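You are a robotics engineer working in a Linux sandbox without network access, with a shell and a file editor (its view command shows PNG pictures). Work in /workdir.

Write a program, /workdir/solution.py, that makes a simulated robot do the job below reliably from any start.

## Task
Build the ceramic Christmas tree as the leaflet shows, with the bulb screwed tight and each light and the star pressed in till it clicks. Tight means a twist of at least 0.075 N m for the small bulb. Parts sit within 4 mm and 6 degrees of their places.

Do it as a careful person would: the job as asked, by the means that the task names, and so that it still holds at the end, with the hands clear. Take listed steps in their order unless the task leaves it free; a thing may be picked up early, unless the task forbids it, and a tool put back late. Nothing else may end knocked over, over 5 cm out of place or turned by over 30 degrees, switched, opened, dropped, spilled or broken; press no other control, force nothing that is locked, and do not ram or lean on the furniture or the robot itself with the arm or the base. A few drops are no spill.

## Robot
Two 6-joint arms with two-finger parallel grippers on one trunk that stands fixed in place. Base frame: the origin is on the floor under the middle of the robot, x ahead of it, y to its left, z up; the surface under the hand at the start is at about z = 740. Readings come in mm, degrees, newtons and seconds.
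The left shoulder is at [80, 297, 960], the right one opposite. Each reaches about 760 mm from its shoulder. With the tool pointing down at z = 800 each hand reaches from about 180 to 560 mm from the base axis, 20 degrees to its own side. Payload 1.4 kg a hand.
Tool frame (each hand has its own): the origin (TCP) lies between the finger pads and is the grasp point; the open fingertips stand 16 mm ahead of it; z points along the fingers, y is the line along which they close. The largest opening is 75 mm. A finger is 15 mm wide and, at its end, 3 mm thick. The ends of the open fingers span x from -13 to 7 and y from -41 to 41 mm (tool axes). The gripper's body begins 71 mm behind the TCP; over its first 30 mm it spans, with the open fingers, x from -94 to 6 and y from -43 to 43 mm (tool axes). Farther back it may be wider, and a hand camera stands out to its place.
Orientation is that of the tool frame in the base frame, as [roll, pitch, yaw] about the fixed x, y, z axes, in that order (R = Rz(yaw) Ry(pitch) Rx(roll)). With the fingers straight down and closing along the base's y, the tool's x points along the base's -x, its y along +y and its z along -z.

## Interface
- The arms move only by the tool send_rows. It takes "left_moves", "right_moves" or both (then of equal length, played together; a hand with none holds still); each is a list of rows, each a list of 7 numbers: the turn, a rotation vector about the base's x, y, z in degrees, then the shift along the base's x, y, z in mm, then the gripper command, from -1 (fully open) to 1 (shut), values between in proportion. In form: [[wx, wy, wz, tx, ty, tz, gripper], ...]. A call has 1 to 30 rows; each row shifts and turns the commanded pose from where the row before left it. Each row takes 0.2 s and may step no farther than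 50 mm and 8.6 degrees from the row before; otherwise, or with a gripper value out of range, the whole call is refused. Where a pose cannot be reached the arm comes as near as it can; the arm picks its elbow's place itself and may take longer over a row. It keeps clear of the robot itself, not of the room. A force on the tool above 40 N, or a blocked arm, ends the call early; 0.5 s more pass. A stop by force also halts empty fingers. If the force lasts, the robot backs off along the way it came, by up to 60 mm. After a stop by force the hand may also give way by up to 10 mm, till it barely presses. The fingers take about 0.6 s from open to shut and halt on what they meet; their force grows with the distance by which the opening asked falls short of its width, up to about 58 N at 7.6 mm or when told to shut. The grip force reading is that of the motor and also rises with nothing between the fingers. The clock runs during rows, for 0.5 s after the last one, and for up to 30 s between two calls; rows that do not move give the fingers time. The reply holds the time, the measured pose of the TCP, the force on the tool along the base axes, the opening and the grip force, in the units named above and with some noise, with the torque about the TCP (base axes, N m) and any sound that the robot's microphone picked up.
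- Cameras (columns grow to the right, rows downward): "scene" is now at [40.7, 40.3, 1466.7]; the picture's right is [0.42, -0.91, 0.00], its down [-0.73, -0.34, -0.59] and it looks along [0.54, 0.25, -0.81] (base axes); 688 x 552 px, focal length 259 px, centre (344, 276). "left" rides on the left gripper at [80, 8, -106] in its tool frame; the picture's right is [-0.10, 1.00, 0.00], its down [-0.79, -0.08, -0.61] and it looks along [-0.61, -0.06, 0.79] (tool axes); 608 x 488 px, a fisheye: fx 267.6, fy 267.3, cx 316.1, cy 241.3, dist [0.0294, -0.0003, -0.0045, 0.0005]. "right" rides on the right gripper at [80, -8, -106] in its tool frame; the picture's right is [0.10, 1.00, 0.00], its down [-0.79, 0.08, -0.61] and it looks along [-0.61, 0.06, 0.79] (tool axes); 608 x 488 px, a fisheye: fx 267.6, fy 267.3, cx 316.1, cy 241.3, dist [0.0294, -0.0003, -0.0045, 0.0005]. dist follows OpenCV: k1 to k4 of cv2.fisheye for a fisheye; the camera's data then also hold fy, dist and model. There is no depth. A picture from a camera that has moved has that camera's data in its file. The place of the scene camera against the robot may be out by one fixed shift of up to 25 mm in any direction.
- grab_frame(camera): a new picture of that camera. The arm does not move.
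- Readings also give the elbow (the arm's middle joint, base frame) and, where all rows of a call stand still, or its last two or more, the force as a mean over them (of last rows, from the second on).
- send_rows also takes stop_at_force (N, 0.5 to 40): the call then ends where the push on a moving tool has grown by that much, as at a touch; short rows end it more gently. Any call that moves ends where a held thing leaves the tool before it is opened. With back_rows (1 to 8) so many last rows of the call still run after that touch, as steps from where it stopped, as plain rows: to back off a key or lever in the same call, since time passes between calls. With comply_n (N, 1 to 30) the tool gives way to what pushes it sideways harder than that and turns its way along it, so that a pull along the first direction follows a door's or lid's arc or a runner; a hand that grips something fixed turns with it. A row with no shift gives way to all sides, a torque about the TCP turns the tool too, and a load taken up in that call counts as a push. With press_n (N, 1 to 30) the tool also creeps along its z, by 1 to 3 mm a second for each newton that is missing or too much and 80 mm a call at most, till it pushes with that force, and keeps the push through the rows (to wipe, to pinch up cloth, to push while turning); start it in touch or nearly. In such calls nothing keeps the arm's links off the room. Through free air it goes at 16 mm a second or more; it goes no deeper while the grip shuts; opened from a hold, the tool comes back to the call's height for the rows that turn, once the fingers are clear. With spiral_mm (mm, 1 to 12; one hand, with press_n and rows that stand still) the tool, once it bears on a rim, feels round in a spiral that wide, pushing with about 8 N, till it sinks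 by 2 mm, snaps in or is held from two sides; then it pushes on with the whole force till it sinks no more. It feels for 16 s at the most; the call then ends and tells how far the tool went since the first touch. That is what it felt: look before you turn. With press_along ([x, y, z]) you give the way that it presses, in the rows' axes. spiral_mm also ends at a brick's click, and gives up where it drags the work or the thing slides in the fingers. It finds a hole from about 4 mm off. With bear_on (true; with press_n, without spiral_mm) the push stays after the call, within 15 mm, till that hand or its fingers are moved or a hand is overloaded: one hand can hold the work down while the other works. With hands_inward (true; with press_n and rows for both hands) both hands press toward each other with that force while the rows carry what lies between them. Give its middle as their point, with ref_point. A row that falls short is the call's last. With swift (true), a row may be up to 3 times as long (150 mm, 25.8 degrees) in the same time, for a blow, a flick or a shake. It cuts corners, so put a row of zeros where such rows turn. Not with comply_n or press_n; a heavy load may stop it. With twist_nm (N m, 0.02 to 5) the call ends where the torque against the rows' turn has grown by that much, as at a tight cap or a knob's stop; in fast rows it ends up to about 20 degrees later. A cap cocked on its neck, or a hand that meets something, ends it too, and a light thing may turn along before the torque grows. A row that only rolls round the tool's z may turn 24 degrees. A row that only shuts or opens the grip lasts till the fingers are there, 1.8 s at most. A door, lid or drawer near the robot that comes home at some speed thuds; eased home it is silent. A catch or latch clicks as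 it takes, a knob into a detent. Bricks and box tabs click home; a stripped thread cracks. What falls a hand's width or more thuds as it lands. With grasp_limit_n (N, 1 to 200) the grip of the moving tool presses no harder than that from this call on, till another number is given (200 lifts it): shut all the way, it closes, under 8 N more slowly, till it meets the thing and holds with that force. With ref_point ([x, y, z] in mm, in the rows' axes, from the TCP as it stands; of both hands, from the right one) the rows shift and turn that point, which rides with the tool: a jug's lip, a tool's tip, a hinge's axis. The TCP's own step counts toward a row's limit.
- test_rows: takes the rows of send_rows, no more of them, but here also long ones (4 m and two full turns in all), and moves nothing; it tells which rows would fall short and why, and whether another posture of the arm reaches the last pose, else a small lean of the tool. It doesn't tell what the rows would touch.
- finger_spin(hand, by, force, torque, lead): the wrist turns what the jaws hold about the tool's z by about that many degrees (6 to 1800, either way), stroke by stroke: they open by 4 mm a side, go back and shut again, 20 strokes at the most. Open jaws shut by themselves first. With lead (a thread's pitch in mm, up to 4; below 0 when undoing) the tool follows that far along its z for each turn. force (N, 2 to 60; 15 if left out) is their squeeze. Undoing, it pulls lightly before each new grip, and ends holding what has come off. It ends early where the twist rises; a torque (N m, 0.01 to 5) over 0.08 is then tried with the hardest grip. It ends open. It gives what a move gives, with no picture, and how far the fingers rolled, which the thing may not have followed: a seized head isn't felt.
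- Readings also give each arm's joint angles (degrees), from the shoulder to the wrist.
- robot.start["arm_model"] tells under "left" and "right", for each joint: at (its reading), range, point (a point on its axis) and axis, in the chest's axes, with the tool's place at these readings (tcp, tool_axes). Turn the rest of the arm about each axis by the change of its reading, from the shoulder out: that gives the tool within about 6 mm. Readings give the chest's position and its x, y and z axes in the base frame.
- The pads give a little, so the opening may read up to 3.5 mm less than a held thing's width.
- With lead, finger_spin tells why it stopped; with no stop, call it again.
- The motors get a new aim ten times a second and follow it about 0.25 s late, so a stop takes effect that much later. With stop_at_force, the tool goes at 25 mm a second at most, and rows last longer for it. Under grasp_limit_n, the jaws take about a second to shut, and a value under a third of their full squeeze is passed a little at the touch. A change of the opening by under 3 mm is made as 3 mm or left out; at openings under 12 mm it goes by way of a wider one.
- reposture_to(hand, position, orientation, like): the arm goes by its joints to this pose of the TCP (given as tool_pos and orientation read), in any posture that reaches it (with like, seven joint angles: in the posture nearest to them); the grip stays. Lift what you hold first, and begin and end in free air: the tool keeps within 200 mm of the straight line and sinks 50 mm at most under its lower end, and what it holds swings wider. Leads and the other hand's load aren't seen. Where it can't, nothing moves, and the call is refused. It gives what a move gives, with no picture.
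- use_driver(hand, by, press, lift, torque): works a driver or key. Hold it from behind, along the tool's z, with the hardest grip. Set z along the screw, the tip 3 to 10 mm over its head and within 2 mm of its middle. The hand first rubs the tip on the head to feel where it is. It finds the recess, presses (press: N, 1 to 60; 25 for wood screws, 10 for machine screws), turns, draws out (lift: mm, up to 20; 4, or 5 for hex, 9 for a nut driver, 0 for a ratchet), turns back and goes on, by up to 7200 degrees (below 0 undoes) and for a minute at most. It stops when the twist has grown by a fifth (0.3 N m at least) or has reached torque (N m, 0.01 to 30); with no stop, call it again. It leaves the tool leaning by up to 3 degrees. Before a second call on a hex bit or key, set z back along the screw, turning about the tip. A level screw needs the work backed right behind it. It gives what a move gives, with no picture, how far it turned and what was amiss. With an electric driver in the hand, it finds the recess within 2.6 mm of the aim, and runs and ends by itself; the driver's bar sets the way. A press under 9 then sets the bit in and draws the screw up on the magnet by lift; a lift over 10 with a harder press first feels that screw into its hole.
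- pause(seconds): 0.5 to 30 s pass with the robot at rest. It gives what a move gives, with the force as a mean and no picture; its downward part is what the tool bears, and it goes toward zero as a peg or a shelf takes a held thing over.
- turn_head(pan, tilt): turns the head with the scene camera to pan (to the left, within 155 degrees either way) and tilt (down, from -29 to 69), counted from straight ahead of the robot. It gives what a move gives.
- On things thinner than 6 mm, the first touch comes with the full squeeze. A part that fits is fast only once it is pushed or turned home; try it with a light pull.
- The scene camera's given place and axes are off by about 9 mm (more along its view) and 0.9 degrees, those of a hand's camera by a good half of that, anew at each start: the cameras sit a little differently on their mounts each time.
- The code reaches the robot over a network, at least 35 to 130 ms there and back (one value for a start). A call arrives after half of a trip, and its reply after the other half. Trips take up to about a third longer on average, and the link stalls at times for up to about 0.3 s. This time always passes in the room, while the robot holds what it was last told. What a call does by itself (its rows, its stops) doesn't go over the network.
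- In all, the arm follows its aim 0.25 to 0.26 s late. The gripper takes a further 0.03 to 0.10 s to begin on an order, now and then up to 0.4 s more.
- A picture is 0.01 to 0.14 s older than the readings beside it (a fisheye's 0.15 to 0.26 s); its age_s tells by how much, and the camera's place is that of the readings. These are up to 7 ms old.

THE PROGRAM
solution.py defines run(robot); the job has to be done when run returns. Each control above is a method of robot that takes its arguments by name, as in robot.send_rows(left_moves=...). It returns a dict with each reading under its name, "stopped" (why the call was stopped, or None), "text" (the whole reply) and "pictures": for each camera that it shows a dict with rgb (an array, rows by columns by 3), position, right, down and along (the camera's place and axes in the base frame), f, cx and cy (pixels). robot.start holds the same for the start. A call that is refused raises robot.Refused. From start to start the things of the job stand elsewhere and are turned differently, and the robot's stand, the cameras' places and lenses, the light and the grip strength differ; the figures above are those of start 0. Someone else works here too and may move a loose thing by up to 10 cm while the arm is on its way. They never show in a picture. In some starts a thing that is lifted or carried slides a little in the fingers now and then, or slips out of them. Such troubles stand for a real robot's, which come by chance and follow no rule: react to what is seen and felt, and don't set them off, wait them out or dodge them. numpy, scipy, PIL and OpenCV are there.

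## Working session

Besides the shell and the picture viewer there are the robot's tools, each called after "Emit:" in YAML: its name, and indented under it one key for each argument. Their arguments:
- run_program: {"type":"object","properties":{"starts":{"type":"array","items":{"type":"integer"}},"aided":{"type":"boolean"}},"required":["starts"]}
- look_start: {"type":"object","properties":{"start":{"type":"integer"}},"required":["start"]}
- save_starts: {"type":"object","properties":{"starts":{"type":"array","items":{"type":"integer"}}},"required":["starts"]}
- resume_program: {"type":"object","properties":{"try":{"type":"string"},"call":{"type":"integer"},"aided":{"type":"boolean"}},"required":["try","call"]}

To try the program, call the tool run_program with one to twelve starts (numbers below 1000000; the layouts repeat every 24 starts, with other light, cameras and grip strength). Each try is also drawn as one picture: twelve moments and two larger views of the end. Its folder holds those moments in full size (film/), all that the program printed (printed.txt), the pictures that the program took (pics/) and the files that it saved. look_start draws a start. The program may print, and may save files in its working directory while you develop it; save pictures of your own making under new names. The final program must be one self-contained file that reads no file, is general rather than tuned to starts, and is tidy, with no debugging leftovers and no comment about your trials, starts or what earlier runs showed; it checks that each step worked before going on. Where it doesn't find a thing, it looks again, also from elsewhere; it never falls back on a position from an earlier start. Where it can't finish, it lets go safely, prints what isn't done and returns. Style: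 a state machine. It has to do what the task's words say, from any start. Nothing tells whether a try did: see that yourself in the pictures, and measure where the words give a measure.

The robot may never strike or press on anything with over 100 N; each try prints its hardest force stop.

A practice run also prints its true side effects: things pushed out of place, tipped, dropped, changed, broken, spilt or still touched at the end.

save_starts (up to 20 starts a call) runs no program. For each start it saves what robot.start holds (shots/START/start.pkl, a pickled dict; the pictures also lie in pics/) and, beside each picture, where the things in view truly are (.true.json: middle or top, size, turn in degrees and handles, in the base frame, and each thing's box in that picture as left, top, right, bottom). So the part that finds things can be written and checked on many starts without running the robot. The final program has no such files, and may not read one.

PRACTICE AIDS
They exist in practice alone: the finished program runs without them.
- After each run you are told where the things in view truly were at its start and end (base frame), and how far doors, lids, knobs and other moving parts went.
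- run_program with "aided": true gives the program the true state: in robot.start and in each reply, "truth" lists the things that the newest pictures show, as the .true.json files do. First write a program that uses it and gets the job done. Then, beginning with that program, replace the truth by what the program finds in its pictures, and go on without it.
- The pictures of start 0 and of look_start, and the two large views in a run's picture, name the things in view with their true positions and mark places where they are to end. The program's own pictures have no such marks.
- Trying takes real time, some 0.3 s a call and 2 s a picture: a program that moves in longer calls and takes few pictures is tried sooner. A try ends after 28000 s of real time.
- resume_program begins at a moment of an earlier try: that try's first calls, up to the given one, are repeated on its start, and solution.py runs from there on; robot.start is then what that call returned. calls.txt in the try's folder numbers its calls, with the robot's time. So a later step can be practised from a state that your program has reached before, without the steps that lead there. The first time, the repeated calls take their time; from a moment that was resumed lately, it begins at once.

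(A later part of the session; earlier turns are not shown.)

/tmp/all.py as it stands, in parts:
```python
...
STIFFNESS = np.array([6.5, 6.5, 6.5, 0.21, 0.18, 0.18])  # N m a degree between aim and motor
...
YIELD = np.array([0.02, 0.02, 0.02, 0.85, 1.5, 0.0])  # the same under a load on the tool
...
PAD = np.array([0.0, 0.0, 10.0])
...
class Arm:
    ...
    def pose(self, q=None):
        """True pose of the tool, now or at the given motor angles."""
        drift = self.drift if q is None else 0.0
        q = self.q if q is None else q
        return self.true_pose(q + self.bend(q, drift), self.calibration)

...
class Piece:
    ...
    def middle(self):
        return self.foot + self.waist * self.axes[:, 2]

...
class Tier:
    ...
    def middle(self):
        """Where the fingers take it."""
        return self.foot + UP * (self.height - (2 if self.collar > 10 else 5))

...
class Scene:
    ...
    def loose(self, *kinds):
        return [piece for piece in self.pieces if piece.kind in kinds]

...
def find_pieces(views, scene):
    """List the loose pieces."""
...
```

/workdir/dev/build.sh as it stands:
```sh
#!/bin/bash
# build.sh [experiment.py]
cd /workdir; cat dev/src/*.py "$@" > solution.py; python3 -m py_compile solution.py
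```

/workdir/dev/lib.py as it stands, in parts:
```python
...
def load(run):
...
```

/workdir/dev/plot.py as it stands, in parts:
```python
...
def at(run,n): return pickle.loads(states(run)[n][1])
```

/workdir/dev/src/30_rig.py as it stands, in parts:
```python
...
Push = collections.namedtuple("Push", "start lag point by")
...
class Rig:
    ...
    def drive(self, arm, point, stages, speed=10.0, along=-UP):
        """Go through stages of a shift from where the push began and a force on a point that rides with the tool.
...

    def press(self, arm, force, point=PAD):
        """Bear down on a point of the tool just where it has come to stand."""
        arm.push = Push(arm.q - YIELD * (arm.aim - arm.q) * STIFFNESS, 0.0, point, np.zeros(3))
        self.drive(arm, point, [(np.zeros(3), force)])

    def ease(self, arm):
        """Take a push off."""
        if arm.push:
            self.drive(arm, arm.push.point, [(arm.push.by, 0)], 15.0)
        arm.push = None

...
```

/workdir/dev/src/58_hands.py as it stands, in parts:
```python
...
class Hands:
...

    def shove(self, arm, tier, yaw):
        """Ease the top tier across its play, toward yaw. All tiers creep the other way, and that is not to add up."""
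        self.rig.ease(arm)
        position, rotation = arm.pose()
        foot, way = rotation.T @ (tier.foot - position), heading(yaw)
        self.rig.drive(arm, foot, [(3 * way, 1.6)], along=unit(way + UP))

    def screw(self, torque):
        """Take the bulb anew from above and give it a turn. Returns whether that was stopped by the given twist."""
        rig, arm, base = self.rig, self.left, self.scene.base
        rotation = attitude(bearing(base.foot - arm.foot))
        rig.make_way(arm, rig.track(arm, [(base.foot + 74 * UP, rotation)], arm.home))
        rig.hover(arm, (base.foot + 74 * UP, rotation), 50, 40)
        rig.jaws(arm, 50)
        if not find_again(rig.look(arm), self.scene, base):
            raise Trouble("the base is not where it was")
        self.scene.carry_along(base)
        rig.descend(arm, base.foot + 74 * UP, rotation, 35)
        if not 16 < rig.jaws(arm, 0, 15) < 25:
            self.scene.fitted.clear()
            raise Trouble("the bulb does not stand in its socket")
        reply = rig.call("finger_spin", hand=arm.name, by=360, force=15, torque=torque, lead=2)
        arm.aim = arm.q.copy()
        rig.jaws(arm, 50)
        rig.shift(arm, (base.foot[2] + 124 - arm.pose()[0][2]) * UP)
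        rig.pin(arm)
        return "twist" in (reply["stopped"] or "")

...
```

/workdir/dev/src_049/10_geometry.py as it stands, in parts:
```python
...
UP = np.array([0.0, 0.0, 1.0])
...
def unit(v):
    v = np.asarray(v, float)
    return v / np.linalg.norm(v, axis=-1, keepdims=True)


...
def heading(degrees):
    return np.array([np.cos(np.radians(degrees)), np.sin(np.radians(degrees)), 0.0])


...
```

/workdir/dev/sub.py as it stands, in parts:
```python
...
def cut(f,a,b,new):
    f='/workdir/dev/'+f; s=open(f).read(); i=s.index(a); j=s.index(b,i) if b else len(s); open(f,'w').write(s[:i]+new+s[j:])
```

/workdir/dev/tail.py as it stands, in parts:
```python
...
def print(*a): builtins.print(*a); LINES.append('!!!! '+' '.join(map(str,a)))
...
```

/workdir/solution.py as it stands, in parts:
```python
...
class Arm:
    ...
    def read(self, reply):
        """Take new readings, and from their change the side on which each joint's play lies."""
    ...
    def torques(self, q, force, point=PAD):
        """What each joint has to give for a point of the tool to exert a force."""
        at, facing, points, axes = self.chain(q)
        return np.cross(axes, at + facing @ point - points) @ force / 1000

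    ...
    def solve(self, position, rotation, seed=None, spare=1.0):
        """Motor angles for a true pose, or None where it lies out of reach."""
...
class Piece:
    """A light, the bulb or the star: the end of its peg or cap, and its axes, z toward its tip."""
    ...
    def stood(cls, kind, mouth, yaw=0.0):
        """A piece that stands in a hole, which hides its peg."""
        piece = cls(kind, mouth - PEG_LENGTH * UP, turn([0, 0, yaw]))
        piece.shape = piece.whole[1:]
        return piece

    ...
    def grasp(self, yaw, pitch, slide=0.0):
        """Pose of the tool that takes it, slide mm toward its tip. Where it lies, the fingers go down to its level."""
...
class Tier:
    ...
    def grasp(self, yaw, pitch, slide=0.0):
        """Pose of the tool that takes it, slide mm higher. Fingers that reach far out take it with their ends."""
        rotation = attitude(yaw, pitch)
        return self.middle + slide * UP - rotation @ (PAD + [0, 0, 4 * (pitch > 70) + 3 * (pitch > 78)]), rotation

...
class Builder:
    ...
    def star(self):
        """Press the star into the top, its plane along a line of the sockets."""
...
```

```bash
cd /workdir/dev; cat > e.py <<'E'
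from sub import *
cut('src/30_rig.py','    def press(self, arm, force, point=PAD):','    def ease(self, arm):','''    def press(self, arm, force, point=PAD, by=np.zeros(3), along=-UP):
        """Bear on a point that rides with the tool, just where it has come to stand or a little way from there."""
        arm.push = Push(arm.q - YIELD * (arm.aim - arm.q) * STIFFNESS, 0.0, point, np.zeros(3))
        self.drive(arm, point, [(by, force)], along=along)

''')
cut('src/58_hands.py','    def shove(self, arm, tier, yaw):','    def screw(self, torque):','''    def shove(self, arm, tier, yaw):
        """Ease the top tier across its play toward yaw, against the way that the pressing hands drag all tiers."""
        self.rig.ease(arm)
        position, rotation = arm.pose()
        self.rig.press(arm, 1.9, rotation.T @ (tier.foot - position), 3 * heading(yaw), unit(heading(yaw) + UP))

''')
E
python3 e.py; awk 'length>120' src/*.py; (timeout 400 python3 mock.py 0 8:flat > /tmp/m1.txt 2>&1 &) ; cat src/10_geometry.py src/40_calibrate.py src/55_plan.py
```

```text
import collections
import copy
import heapq
import itertools

import cv2
import numpy as np
from scipy.spatial.distance import cdist
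from scipy.spatial.transform import Rotation

# ---------------------------------------------------------------- geometry

UP = np.array([0.0, 0.0, 1.0])
TABLE = 740.0


def turn(vector):
    """Rotation matrix of a rotation vector in degrees."""
    return cv2.Rodrigues(np.radians(np.asarray(vector, float)))[0]


def turn_of(matrix):
    """Rotation vector, in degrees, of a rotation matrix."""
    return Rotation.from_matrix(matrix).as_rotvec(degrees=True)


def unit(v):
    v = np.asarray(v, float)
    return v / np.linalg.norm(v, axis=-1, keepdims=True)


def cross(a, b):
    return np.array([a[1] * b[2] - a[2] * b[1], a[2] * b[0] - a[0] * b[2], a[0] * b[1] - a[1] * b[0]])


def heading(degrees):
    return np.array([np.cos(np.radians(degrees)), np.sin(np.radians(degrees)), 0.0])


def bearing(v):
    return float(np.degrees(np.arctan2(v[1], v[0])))


def apart(a, b):
    """Distance between two places as seen from above."""
    return float(np.hypot(a[0] - b[0], a[1] - b[1]))


def wrap(angle, period=360.0):
    return (angle + period / 2) % period - period / 2


def either_way(*sizes):
    return [0] + [sign * size for size in sizes for sign in (1, -1)]


def frame_along(axis):
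    """Some rotation whose z is the given axis."""
    axis = unit(axis)
    x = unit(cross(np.eye(3)[np.argmin(np.abs(axis))], axis))
    return np.array([x, cross(axis, x), axis]).T


def attitude(yaw, pitch=0.0, roll=0.0):
    """Tool rotation: fingers down, leaned toward the heading yaw by pitch, the camera trailing."""
    return turn([0, 0, yaw]) @ turn([0, -pitch, 0]) @ turn([roll, 0, 0]) @ np.diag([-1.0, 1.0, -1.0])


def least_squares(residual, x, step, rounds=5):
    """Gauss-Newton with forward differences of the given steps."""
    x = np.array(x, float)
    for _ in range(rounds):
        r = residual(x)
        jac = np.array([residual(x + e) - r for e in np.diag(step)]).T
        x = x - step * np.linalg.lstsq(jac, r, rcond=None)[0]
    return x, residual(x)


# ---------------------------------------------------------------- calibration

FINGERTIPS = np.array([[5.5, -39.0, 16.0], [5.5, 39.0, 16.0]])


def wooden(rgb):
    red, green, blue = np.moveaxis(rgb, -1, 0)
    return (red > 1.4 * blue) & (red < 3.6 * blue) & (red > 1.08 * green) & (red < 1.7 * green)


def rough_board(view):
    """Middle of the largest stretch of wood on the table, or None."""
    rgb, points = view.plan(np.array([500.0, -20.0, BOARD_TOP]), 340, 4)
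    _, labels, stats, _ = cv2.connectedComponentsWithStats(wooden(rgb).astype(np.uint8))
    areas = stats[1:, cv2.CC_STAT_AREA] * 16
    return points[labels == 1 + areas.argmax()].mean(0) if areas.max(initial=0) > 12000 else None


def dark_holes(view, middle, reach):
    """Middles of the small dark holes in wood, level with the board's top."""
    rgb, points = view.plan(np.r_[middle[:2], BOARD_TOP], reach, 1.0)
    ring = np.array([cv2.filter2D(rgb, -1, disc(8.0, 1.0, 5.0, k)) for k in range(6)]) + 1
    red = ring[..., 0]
    wood = wooden(ring).all(0) & (red.min(0) > 0.72 * red.max(0))
    score = 1 - cv2.filter2D(rgb[..., 0], -1, disc(2.8, 1.0)) / red.mean(0)
    return peaks(np.where(cv2.dilate(wood.astype(np.uint8), np.ones((3, 3))) > 0, score, 0), points, 0.22, 11)


def match_board(holes):
    """Which of the board's holes these are: their places, their numbers and the board. Or None."""
    best, flat = None, holes[:, :2] @ [1, 1j]
    grid = BOARD_HOLES[:, :2] @ [1, 1j]
    for a in flat:
        for b in flat:
            scale = (b - a) / (grid[2] - grid[0])
            if not 0.82 < abs(scale) < 1.2 or abs(np.angle(scale, deg=True)) > 60:
                continue
            for origin in grid[[0, 1, 6, 7, 11]]:
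                local = (flat - a) / scale + origin
                for limit in (11, 7, 3):
                    distance = np.abs(local[:, None] - grid)
                    number, near = distance.argmin(1), distance.min(1) < limit
                    if near.sum() < 10:
                        break
                    terms = np.c_[flat.real, flat.imag, np.ones(len(flat))]
                    local = terms @ np.linalg.lstsq(terms[near], grid[number[near]], rcond=None)[0]
                else:
                    if best is None or near.sum() > best[0].sum():
                        best = near, number
    if best is None:
        return None
    near, number = best
    seen, known = flat[near], grid[number[near]]
    angle = np.angle(np.sum((seen - seen.mean()) * np.conj(known - known.mean())))
    origin = seen.mean() - known.mean() * np.exp(1j * angle)
    return holes[near], number[near], np.array([origin.real, origin.imag, np.degrees(angle)])


def fingertips(views):
    """Pixels of the two open fingers' ends: what stays dark in all the views. Or None."""
    top, left = 160, 200
    bright = np.sort([view.rgb.max(2)[top:300, left:440] for view in views], 0)[-2]
    bright = cv2.resize(bright, None, fx=4, fy=4, interpolation=cv2.INTER_CUBIC)
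    dark = bright < (np.percentile(bright, 5) + np.median(bright)) / 2
    _, labels, stats, _ = cv2.connectedComponentsWithStats(dark.astype(np.uint8))
    tips = []
    for label in 1 + np.argsort(-stats[1:, cv2.CC_STAT_AREA])[:2]:
        rows, columns = np.nonzero(labels[:stats[label, cv2.CC_STAT_TOP] + 8] == label)
        tips.append([(columns.mean() - 1.5) / 4 + left, (rows.mean() - 1.5) / 4 + top])
    tips = np.array(sorted(tips))
    return tips if len(tips) == 2 and 115 < tips[1, 0] - tips[0, 0] < 175 else None


def viewpoints(arm, target, count):
    """Motor angles, as unlike each other as may be, from which the camera sees the target."""
    random, found = np.random.default_rng(0), []
    for _ in range(250):
        yaw = bearing(target - arm.foot) + random.uniform(-85, 85)
        rotation = attitude(yaw, random.uniform(-15, 50), random.uniform(-25, 25))
        camera = target - unit(rotation @ [-0.22, 0, 1]) * random.uniform(200, 300)
        position = camera - rotation @ arm.mount()[0]
        if min(position[2], camera[2]) > 885 and position[0] < 540:
            q = arm.solve(position, rotation, spare=3)
            if q is not None and q[3] > -50:
                found.append(q)
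    chosen = found[:1]
    while len(chosen) < min(count, len(found)):
        chosen.append(max(found, key=lambda q: min(np.linalg.norm((q - c) * [2, 1, 1, 1, 1, 0.5]) for c in chosen)))
    return sorted(chosen, key=lambda q: q[0])


class Calibration:
    """Fits the arms, their cameras and the board to all the holes, lights and fingertips that pictures show."""

    def __init__(self, arms, views, middle):
        self.arms, self.board, self.marks, self.sightings, self.tips = arms, None, np.zeros((0, 3)), [], []
        for view in views:
            match = match_board(dark_holes(view, middle[view.arm], 190))
            if match is not None:
                self.sightings.append((view, view.project(match[0]), match[1]))
                self.board = match[2]
        if any(sum(view.arm is arm for view, _, _ in self.sightings) < 3 for arm in arms):
            raise Trouble("the board's holes are not seen well enough")
        self.adjust(views)
        self.use_holes(views, 4)
        for arm in arms:
            own = [view for view in views if view.arm is arm]
            self.tips += [(own[0], pixels) for pixels in [fingertips(own)] if pixels is not None]
        if self.use_holes(views, 4) > 1.5 or len(self.sightings) < 0.6 * len(views):
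            raise Trouble("the pictures of the board disagree")

    def use_holes(self, views, within, more=()):
        """Fit anew to the holes that lie near their expected places. Returns the mean error in pixels."""
        self.sightings = list(more)
        for view in views:
            holes = dark_holes(view, on_board(self.board, BOARD_MIDDLE), 135)
            distance = cdist(holes, on_board(self.board, BOARD_HOLES))
            near = distance.min(1) < within
            if near.sum() > 4:
                self.sightings.append((view, view.project(holes[near]), distance.argmin(1)[near]))
        return self.adjust(views)

    def use_lights(self, views, groups):
        """Fit anew with the lights that several pictures show, which carries the fit over the whole table."""
        groups = [[light for light in group if light.part > 0.9 and abs(wrap(light.yaw - group[0].yaw)) < 30]
                  for group in groups if group[0].lying]
        groups = [group for group in groups if len(group) > 2]
        self.marks = np.array([group[0].middle for group in groups]).reshape(-1, 3)
        more = []
        for view in views:
            seen = {len(BOARD_HOLES) + k: light.middle
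                    for k, group in enumerate(groups) for light in group if light.view is view}
            more += [(view, view.project(list(seen.values())), list(seen))] if seen else []
        self.use_holes(views, 13, more)

    def adjust(self, views):
        def residual(x):
            calibrations = dict(zip(self.arms, x[:34].reshape(2, 17)))
            points = np.vstack([on_board(x[34:37], BOARD_HOLES), np.c_[x[37:].reshape(-1, 2), self.marks[:, 2]]])
            parts = [c / SPREAD for c in calibrations.values()]
            for view, pixels, numbers in self.sightings:
                view.place(calibrations[view.arm])
                parts.append((view.project(points[numbers]) - pixels).ravel())
            for view, pixels in self.tips:
                view.place(calibrations[view.arm])
                parts.append(2 * (view.project(view.tool_at + FINGERTIPS @ view.tool_axes.T) - pixels).ravel())
            return np.concatenate(parts)

        x = np.concatenate([*[arm.calibration for arm in self.arms], self.board, self.marks[:, :2].ravel()])
        step = np.r_[SPREAD / 100, SPREAD / 100, np.full(len(x) - 34, 0.05)]
        for tolerance in (100, 20, 5, 2, 1.5, 1.5):
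            r = residual(x)
            jac = np.array([residual(x + e) - r for e in np.diag(step)]).T
            weight = np.r_[np.ones(34), 1 / (1 + (r[34:] / tolerance) ** 2)]
            x = x - step * np.linalg.solve((jac.T * weight) @ jac, (jac.T * weight) @ r)
        self.board = x[34:37]
        for arm, calibration in zip(self.arms, x[:34].reshape(2, 17)):
            arm.calibration = calibration
        errors = residual(x)[34:]
        for view in views:
            view.place()
        return np.abs(errors).mean()


# ---------------------------------------------------------------- planning

Grasp = collections.namedtuple("Grasp", "arm yaw pitch gap slide", defaults=[0.0])
Stroke = collections.namedtuple("Stroke", "arm pose pull")
# Pitches of the right hand as it sets a piece in upright. The higher tiers leave less room beside the left hand.
SETTING_PITCHES = {"bulb": (55,), "red": (55, 65, 50), "yellow": (55, 65, 50), "blue": (65,), "star": (55,)}
HOLDING_PITCH = 25
RISE = 45.0


def fits(arm, pose, gap, obstacles, rise=RISE, spare=3.0):
    """Whether an arm can come straight down on a pose, with room to spare. With under none, a finger may brush."""
    position, rotation = pose
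    if np.linalg.norm(position - rotation @ [44, 0, 240] - arm.foot) > 600:
        return False
    hand = arm.hand(position + 4 * UP, rotation, gap)
    hand[2 * len(FINGER):, 3] += max(2 * spare, 4 - spare)
    shut = arm.hand(position + 4 * UP, rotation, max(gap - 17, 0))[:2 * len(FINGER)]
    if obstacles.room(hand) < spare or between(shut, obstacles.balls) < spare:
        return False
    low = arm.solve(position, rotation, spare=max(spare + 1, 1.5))
    high = None if low is None else arm.solve(position + rise * UP, rotation, low, spare=max(spare + 1, 1.5))
    return high is not None and min(obstacles.room(arm.body(high, gap)), obstacles.room(arm.body(low)[-7:])) > 8


def holding(thing, grasp):
    """A grasp with its heading counted from that of the piece as it would lie: the fingers pull it square."""
    if isinstance(thing, Tier):
        return grasp
    if not thing.lying:
        return grasp._replace(yaw=0, pitch=grasp.pitch - 90)
    return grasp._replace(yaw=90 * round((grasp.yaw - thing.yaw) / 90))


def laying(laid, hold):
    """Pose of the tool that lays a piece down."""
    position, rotation = laid.grasp(laid.yaw + hold.yaw, max(hold.pitch, -35), hold.slide)
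    return position + (1.0 + 0.3 * max(-35 - hold.pitch, 0)) * UP, rotation


class Planner:
    """Chooses grasps and places."""

    def __init__(self, scene, left, right):
        self.scene, self.left, self.right = scene, left, right
        self.holder = NO_BALLS

    def settle(self, place, station):
        """Keep the room free that the left arm takes up while it holds the tiers down."""
        poses = [tier.at(place).grasp(station + 90, HOLDING_PITCH) for tier in self.scene.tiers]
        self.holder = np.vstack([self.left.body(self.left.solve(*pose), 50) for pose in poses])

    def nearer_first(self, piece):
        return sorted((self.left, self.right), key=lambda arm: apart(arm.foot, piece.middle))

    def workable(self, thing, grasps, obstacles, spare=3.0):
        """Those grasps that have room and have not failed on a thing that lay just so."""
        failed = [grasp for place, grasp in self.scene.failures if apart(place, thing.middle) < 10]
        for grasp in grasps:
            if not any(grasp.arm is old.arm and grasp.pitch == old.pitch and abs(wrap(grasp.yaw - old.yaw)) < 10
                       for old in failed):
                if fits(grasp.arm, thing.grasp(grasp.yaw, grasp.pitch, grasp.slide), grasp.gap, obstacles, spare=spare):
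                    yield grasp

    def for_setting(self, piece, obstacles):
        """A grasp with which the right hand can set the piece in, or None."""
        pitches, gap = SETTING_PITCHES[piece.kind], piece.width + 17
        if piece.lying:
            ways = [(piece.yaw, pitch - 90 + 18 * (piece.axes[2, 2] > 0.2)) for pitch in pitches if pitch >= 55]
        elif piece.kind == "star":
            ways = [(piece.yaw + way + skew, pitches[0]) for skew in either_way(15, 30) for way in (0, 180)]
            gap = 40
        else:
            ways = [(bearing(piece.foot - self.right.foot) + side, pitch)
                    for pitch in pitches for side in either_way(25, 50, 75)]
        for grasp in self.workable(piece, [Grasp(self.right, *way, gap) for way in ways], obstacles):
            position, rotation = piece.grasp(grasp.yaw, grasp.pitch)
            angles = [self.right.solve(position + rise * UP, rotation) for rise in (0, RISE)]
            if all(q is not None and between_arms(self.right.body(q, 50), self.holder) > 35 for q in angles):
                return grasp
        return None

    def for_moving(self, piece, obstacles, easy=False):
        """Grasps with which the piece can be lifted and laid down, the better first."""
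        arms, width, pitches = self.nearer_first(piece), piece.width, (10, 25, -10, 35, 45, -25, -35)

        def lengthwise(gap, skews=(0,), slides=(0,), pitches=pitches):
            return [Grasp(arm, piece.yaw + way + skew, pitch, gap + 0.2 * abs(skew), slide) for skew in skews
                    for slide in slides for pitch in pitches for arm in arms for way in (0, 180)]

        if not piece.lying:
            sideways = [Grasp(arm, bearing(piece.foot - arm.foot) + side, pitch, 28)
                        for arm in arms for pitch in (50, 45) for side in either_way(25, 50, 75)]
            yield from self.workable(piece, sideways, obstacles)
            return
        yield from self.workable(piece, lengthwise(width + 17) + lengthwise(width + 10, either_way(15)), obstacles)
        if not easy and piece.kind != "star":
            endwise = lengthwise(piece.length - 2, (90,), pitches=(*pitches, 50))
            askew = lengthwise(width + 10, either_way(15, 30), either_way(7), (*pitches, 50))
            by_peg = lengthwise(13, either_way(15), (-14,)) * (piece.kind in COLOURS)
            for spare in (3.0, 1.0, -1.5):
                yield from self.workable(piece, endwise + askew + by_peg, obstacles, spare)

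    def resting_places(self, piece, obstacles, ready=True):
        """The piece laid in free places: ready for the right hand to set it in, or else just easy to take again."""
        for place in self.scene.places():
            if obstacles.room(np.array([[*place[:2], place[2] + 48, 0]])) > 44:
                yaws = bearing(place - self.right.foot) + np.array([-90, 90, -70, 70, -105, 105])
                for yaw in yaws if ready else range(0, 360, 90):
                    laid = Piece.laid(piece.kind, place, yaw, place[2])
                    if between(placed(laid.bulk(), laid.foot, laid.axes), obstacles.balls) > 24:
                        if self.for_setting(laid, obstacles) if ready else any(self.for_moving(laid, obstacles, True)):
                            yield laid

    def place_for(self, piece, grasps, later=()):
        """One of the grasps, and a place to lay the piece that stays handy once the later things stand. Or None.

        The last few places that are ready for setting are kept for pieces that are due at once.
        """
        now = self.scene.obstacles(piece)
        then = now.plus(later)
        ready = list(self.resting_places(piece, then))
        aside = (laid for laid in self.resting_places(piece, then, False)
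                 if all(apart(laid.middle, other.middle) > 60 for other in [piece, *ready]))
        scarce = later and len({tuple(laid.middle.round()) for laid in ready}) < 4
        for places in (aside, ready) if scarce else (ready, aside):
            for grasp in grasps:
                places, fresh = itertools.tee(places)
                for laid in fresh:
                    if fits(grasp.arm, laying(laid, grasp), grasp.gap, now):
                        return grasp, laid
        return None

    def detour(self, piece, later=()):
        """A grasp on a piece and a better place for it, or None."""
        grasps = itertools.islice(self.for_moving(piece, self.scene.obstacles(piece)), 8)
        holds = {holding(piece, grasp): grasp for grasp in list(grasps)[::-1]}
        choice = holds and self.place_for(piece, list(holds)[::-1], later)
        return (holds[choice[0]], choice[1]) if choice else None

    def stroke(self, piece):
        """How shut fingers, laid flat on a piece that cannot be taken where it lies, can roll it nearer. Or None."""
        obstacles = self.scene.obstacles(piece)
        ways = itertools.product((24, 19, 14, 9), either_way(20, 40), self.nearer_first(piece), (55, 60, 45), (90, -90))
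        for beyond, side, arm, pitch, spin in ways if piece.lying else ():
            out = heading(bearing(piece.middle - arm.foot) + side)
            rotation = attitude(bearing(out), pitch) @ turn([0, 0, spin])
            position, pull = piece.middle + beyond * out - rotation @ [3, 0, 16], -(beyond + 16) * out
            if obstacles.room(np.array([[*(piece.middle - 25 * out + 11 * UP), 0]])) > 14 and all(
                    fits(arm, (at, rotation), 0, obstacles, spare=0.5) for at in (position, position + pull)):
                return Stroke(arm, (position, rotation), pull)
        return None

    def hindered(self, piece, later):
        """Whether a piece had better be moved before the later things stand."""
        then = self.scene.obstacles(piece).plus(later)
        return not (self.for_setting(piece, then) or any(self.for_moving(piece, then, easy=True)))

    def for_carrying(self, tier, foot, yaw, pitches=(20, 30, 10, 40, 50), spare=3.0):
        """A grasp on a tier or the base, and a heading near yaw at which it can be set on a place. Or None."""
        arm, goal = self.left, copy.copy(tier)
        goal.foot, obstacles = foot, self.scene.obstacles(tier)
        grasps = [Grasp(arm, bearing(tier.foot - arm.foot) + side, pitch, 75)
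                  for pitch in pitches for side in either_way(20, 45)]
        for grasp in self.workable(tier, grasps, obstacles, spare):
            for side in either_way(20, 40, 60):
                if fits(arm, goal.grasp(yaw + side, grasp.pitch), 60, obstacles, tier.clearance, spare):
                    return grasp, yaw + side
        return None

    def for_drawing(self, tier):
        """A grasp on a far tier, a heading, and a free place nearer to the arm on which to set it. Or None."""
        obstacles, out = self.scene.obstacles(tier), bearing(tier.foot - self.left.foot)
        rim = np.array([[*((tier.ring + 7) * heading(a) + 25 * UP), 0] for a in range(0, 360, 20)])
        for spare, back, side in itertools.product((3.0, 0.5), (130, 100, 70, 40), either_way(30)):
            place = np.r_[(tier.foot - back * heading(out + side))[:2], TABLE]
            if obstacles.room(rim + [*place, 0]) > 15:
                carry = self.for_carrying(tier, place, out, (55, 60, 65, 70, 74, 78, 79), spare)
                if carry:
                    return *carry, place
        return None

    def station(self, place, obstacles):
        """Bearing from a tree at this place on which the right hand can set in all lights and the star, or None."""
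        for station in bearing(self.right.foot - place) + np.array(either_way(10, 20, 30)):
            poses = [(self.left, np.r_[place[:2], 820], attitude(bearing(place - self.left.foot)))]
            for tier in self.scene.tiers:
                ghost = tier.at(place)
                mouth = ghost.foot + tier.mouth * UP + tier.ring * heading(station)
                poses += [(self.left, *ghost.grasp(station + 90 + turn_by, HOLDING_PITCH))
                          for turn_by in (0, 360 / tier.count)]
                poses += [(self.right, *Piece.stood(tier.colour, mouth).grasp(station + 180, pitch))
                          for pitch in SETTING_PITCHES[tier.colour][:2]]
            star = Piece.stood("star", ghost.foot + ghost.height * UP)
            poses.append((self.right, *star.grasp(station + 180, SETTING_PITCHES["star"][0])))
            if all(fits(arm, pose, 60, obstacles, 32) for arm, *pose in poses):
                return station
        return None

    def site(self):
        """The nearest place for the base at which both arms can do all their work, and its station. Or None."""
        scene, base = self.scene, self.scene.base
        fixed = scene.obstacles(base, *[piece for piece in scene.pieces if piece.kind != "star"])

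        def cost(place):
            return apart(place, base.foot) + 40 * len(self.in_the_way(place))

        for step, margin in ((12, 1.0), (7, 0.4)):
            grid = [base.foot + [x, y, 0] for x in np.arange(-28, 15) * step for y in np.arange(-28, 23) * step]
            for place in sorted((place for place in grid if apart(place, base.foot) < 250), key=cost):
                moved = margin * (apart(place, base.foot) > 1)
                rim = np.array([[*place[:2], 790, 0]]) + [[*(85 * heading(a)), 0] for a in range(0, 360, 15)]
                near, far = apart(place, self.left.foot), apart(place, self.right.foot)
                if 320 + 10 * moved < near < 452 - 12 * moved and far < 660 - 15 * moved:
                    if not moved or min(fixed.room(rim - [0, 0, 28, 0]), fixed.room(rim) - 10) > 15 * margin:
                        station = self.station(place, fixed)
                        if station is not None:
                            return place, station
        return None

    def in_the_way(self, place):
        """The pieces that the base would come near on its way to a place."""
        start = self.scene.base.foot
        way = np.linspace(start, place, 8)[:, :2]
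        return [piece for piece in self.scene.pieces if apart(place, start) > 1
                and cdist(way, placed(piece.bulk(), piece.foot, piece.axes)[:, :2]).min() < 90]
```

```bash
cd /workdir/dev; cat > t.py <<'E'
from plot import *
# survey regression: bulb and star by the new find_pieces, on every survey of batch 049 (and the first of 048)
for run in sorted(glob.glob('/workdir/runs/049_*'))+['048_start222','047_start201']:
    run=os.path.basename(run); b,V,S=load(run); ks=sorted(k for k in S if k!='end')
    for a,n in zip(ks,ks[1:]):
        if S[a][0] not in('calibrate','survey'): continue
        sc=at(run,n).scene; old=[(p.kind,p.middle[:2].round().tolist(),round(p.yaw)) for p in sc.loose('bulb','star')]
        if S[n][0] in('recover',): pass
        sc.fitted=at(run,a).scene.fitted
        vs=[V[i] for i,e in enumerate(V.entries) if a<e['n']<=n+1][-10:]
        find_pieces(vs,sc); new=[(p.kind,p.middle[:2].round().tolist(),round(p.yaw)) for p in sc.loose('bulb','star')]
        print(run,n,'same' if sorted(old)==sorted(new) else (sorted(old),sorted(new)),flush=True)
E
timeout 500 python3 t.py; cat /tmp/m1.txt | tail
```

```text
049_start224 69 same
049_start224 492 same
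049_start225 70 ([('star', [508.0, -128.0], 89)], [('bulb', [655.0, -311.0], 169), ('star', [508.0, -128.0], 89)])
049_start225 142 ([('star', [509.0, -129.0], 89)], [('bulb', [657.0, -312.0], 169), ('star', [509.0, -129.0], 89)])
049_start225 177 same
049_start226 71 same
049_start226 744 same
049_start226 810 same
049_start227 70 same
049_start228 71 same
049_start228 668 same
049_start229 70 same
049_start230 70 same
049_start230 618 same
049_start231 70 same
049_start231 208 same
049_start231 381 same
049_start231 843 same
049_start231 985 same
049_start232 71 same
049_start232 143 same
049_start233 70 same
049_start234 71 same
049_start234 907 same
049_start235 70 same
048_start222 70 same
047_start201 70 ([('star', [509.0, -129.0], 89)], [('bulb', [656.0, -312.0], 168), ('star', [509.0, -129.0], 89)])
047_start201 129 ([('bulb', [737.0, -13.0], 166), ('star', [509.0, -129.0], 89)], [('bulb', [653.0, -312.0], -12), ('star', [509.0, -129.0], 89)])
047_start201 182 same
047_start201 379 same
047_start201 778 same
047_start201 920 same
047_start201 959 same
047_start201 998 same
047_start201 1037 same
047_start201 1077 same
The tree is built.
0 40s None 722 4421 (-2, 'light', 'right')
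   carries 47 rows 751 rows>880 56 mean peak 853 high: [('bulb', 'right', 'set_bulb', 29, 909, 851, 839, 386)]
```

```bash
cd /workdir/dev; cat /tmp/m1.txt; cat > t.py <<'E'
from plot import *
for run in ('049_start233','049_start228'):
    b,V,S=load(run); t=b.scene.top; a=b.right
    st=Piece.stood('star',t.foot+t.height*UP); p,R=st.grasp(b.station+180,55); q=a.solve(p,R)
    w=heading(b.station+120); foot=R.T@(t.foot-p)
    dq=a.torques(q,1.9*unit(w+UP),foot)*(1/STIFFNESS+YIELD)
    p2,R2=a.pose(q+dq); print(round(b.station),w,'dq',dq,'tcp',p2-a.pose(q)[0],'foot',p2+R2@foot-t.foot,'q',q)
E
python3 t.py; ./build.sh; cd ..; grep -n "say(\|pickle\|TODO\|debug\|open(" solution.py; wc -l solution.py; python3 -m pyflakes solution.py 2>&1 | head; rm -rf dev/src_050; cp -r dev/src dev/src_050
```

```text
The tree is built.
0 40s None 722 4421 (-2, 'light', 'right')
   carries 47 rows 751 rows>880 56 mean peak 853 high: [('bulb', 'right', 'set_bulb', 29, 909, 851, 839, 386)]
The tree is built.
8 40s None 741 4683 (-4, 'light', 'right')
   carries 46 rows 902 rows>880 104 mean peak 855 high: [('bulb', 'right', 'set_bulb', 31, 909, 842, 839, 426), ('blue', 'left', 'present', 40, 1011, 928, 819, 308)]
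-124 [ 1.   -0.07  0.  ] dq [-0.13 -0.15 -0.13 -2.5   1.88 -0.76] tcp [10.38  2.01 10.37] foot [16.41  4.43 10.96] q [53.91 46.97 49.44 28.15 86.68  3.2 ]
-131 [ 0.98 -0.19  0.  ] dq [-0.13 -0.15 -0.13 -2.45  1.92 -0.85] tcp [10.47  0.68 10.23] foot [16.8   2.23 10.8 ] q [47.18 47.39 48.56 30.92 90.05 -0.76]
2520 solution.py
python3.13: No module named pyflakes
```

```bash
cd /workdir/dev; cat > endview.py <<'E'
import sys,glob,os,cv2,json,numpy as np
ims=[]
for d in sorted(glob.glob(f'/workdir/runs/{sys.argv[1]}_*')):
    f=max(glob.glob(d+'/pics/*_left.png'),key=lambda f:int(os.path.basename(f).split('_')[0]))
    im=cv2.imread(f); j=json.load(open(f[:-4]+'.json'))
    hsv=cv2.cvtColor(im,cv2.COLOR_BGR2HSV); m=((hsv[...,0]>100)&(hsv[...,0]<125)&(hsv[...,1]>130)&(hsv[...,2]>70))
    ys,xs=np.nonzero(m); cy,cx=int(np.median(ys)),int(np.median(xs))
    im=cv2.copyMakeBorder(im,200,200,200,200,0)[cy+200-110:cy+200+110,cx+200-105:cx+200+105]
    if j['down'][2]>0: im=im[::-1,::-1]
    im=cv2.resize(np.ascontiguousarray(im),None,fx=2,fy=2,interpolation=cv2.INTER_CUBIC); cv2.putText(im,d[-3:],(5,20),0,.7,(0,0,255),2); ims.append(im)
ims+=[np.zeros_like(ims[0])]*(-len(ims)%4)
cv2.imwrite('/tmp/m.png',np.vstack([np.hstack(ims[i:i+4]) for i in range(0,len(ims),4)]))
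E
python3 endview.py 049
```

```text
(no output)
```

View /tmp/m.png

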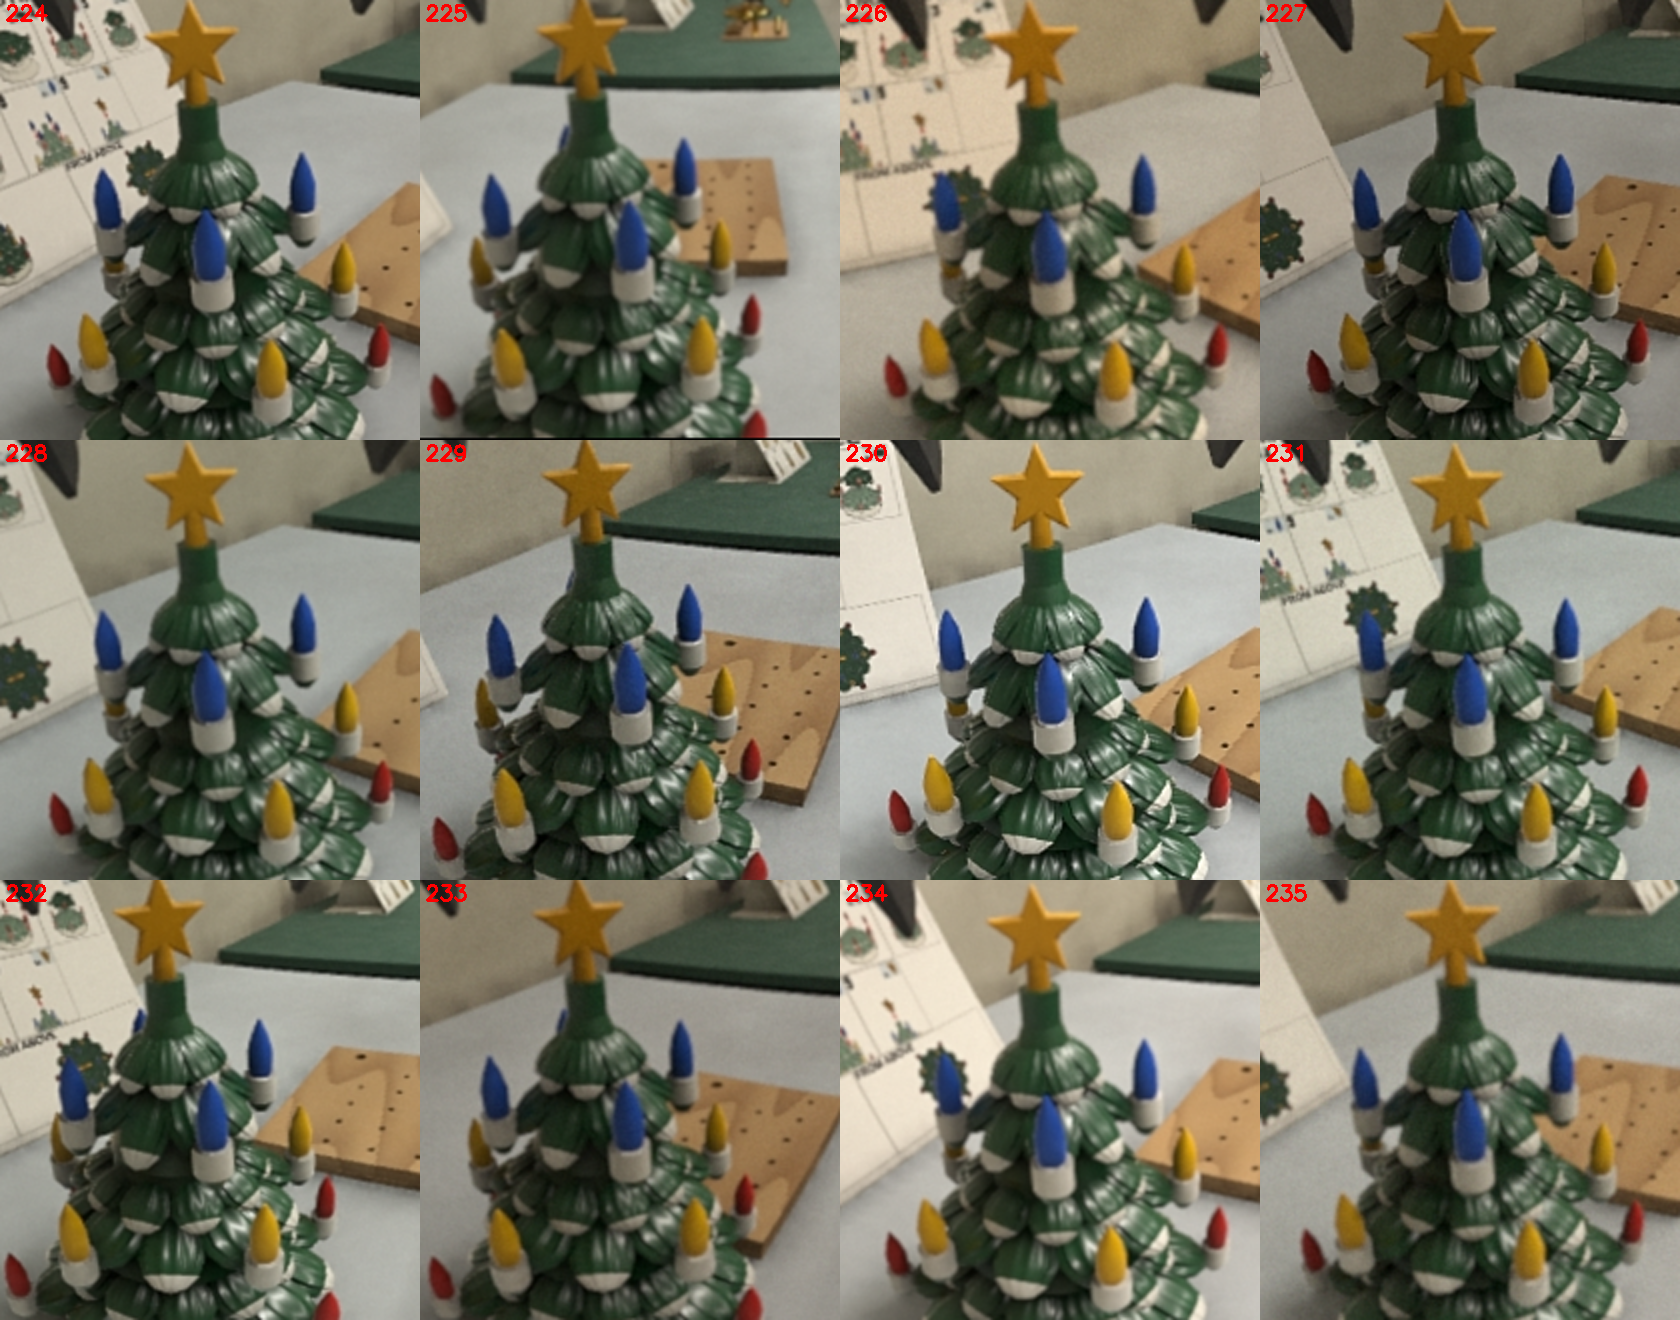

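```bash
cd /workdir/dev; python3 - <<'E'
f='src/10_geometry.py'; s=open(f).read()
open(f,'w').write('''"""Builds the ceramic Christmas tree in the leaflet's order: bulb, each tier with its lights, and the star.

Both arms are first calibrated with their hand cameras. The left hand screws the bulb tight, stacks the tiers, turns
each socket to the right hand and holds the tier down; the right hand sets in the bulb, the lights and the star under
the eyes of both cameras. The states of the job are the methods of Builder, at the end of the file.
Lengths are in mm, angles in degrees and forces in newtons.
"""
'''+s)
E
awk 'length>120' src/*.py; ./build.sh; rm -rf src_050; cp -r src src_050; cd ..; head -12 solution.py; tail -5 solution.py; python3 -c "import solution"; cp solution.py dev/solution_050.py
```

```text
"""Builds the ceramic Christmas tree in the leaflet's order: bulb, each tier with its lights, and the star.

Both arms are first calibrated with their hand cameras. The left hand screws the bulb tight, stacks the tiers, turns
each socket to the right hand and holds the tier down; the right hand sets in the bulb, the lights and the star under
the eyes of both cameras. The states of the job are the methods of Builder, at the end of the file.
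Lengths are in mm, angles in degrees and forces in newtons.
"""
import collections
import copy
import heapq
import itertools


def run(robot):
    builder, state = Builder(robot), "calibrate"
    while state:
        state = builder.step(state)
```

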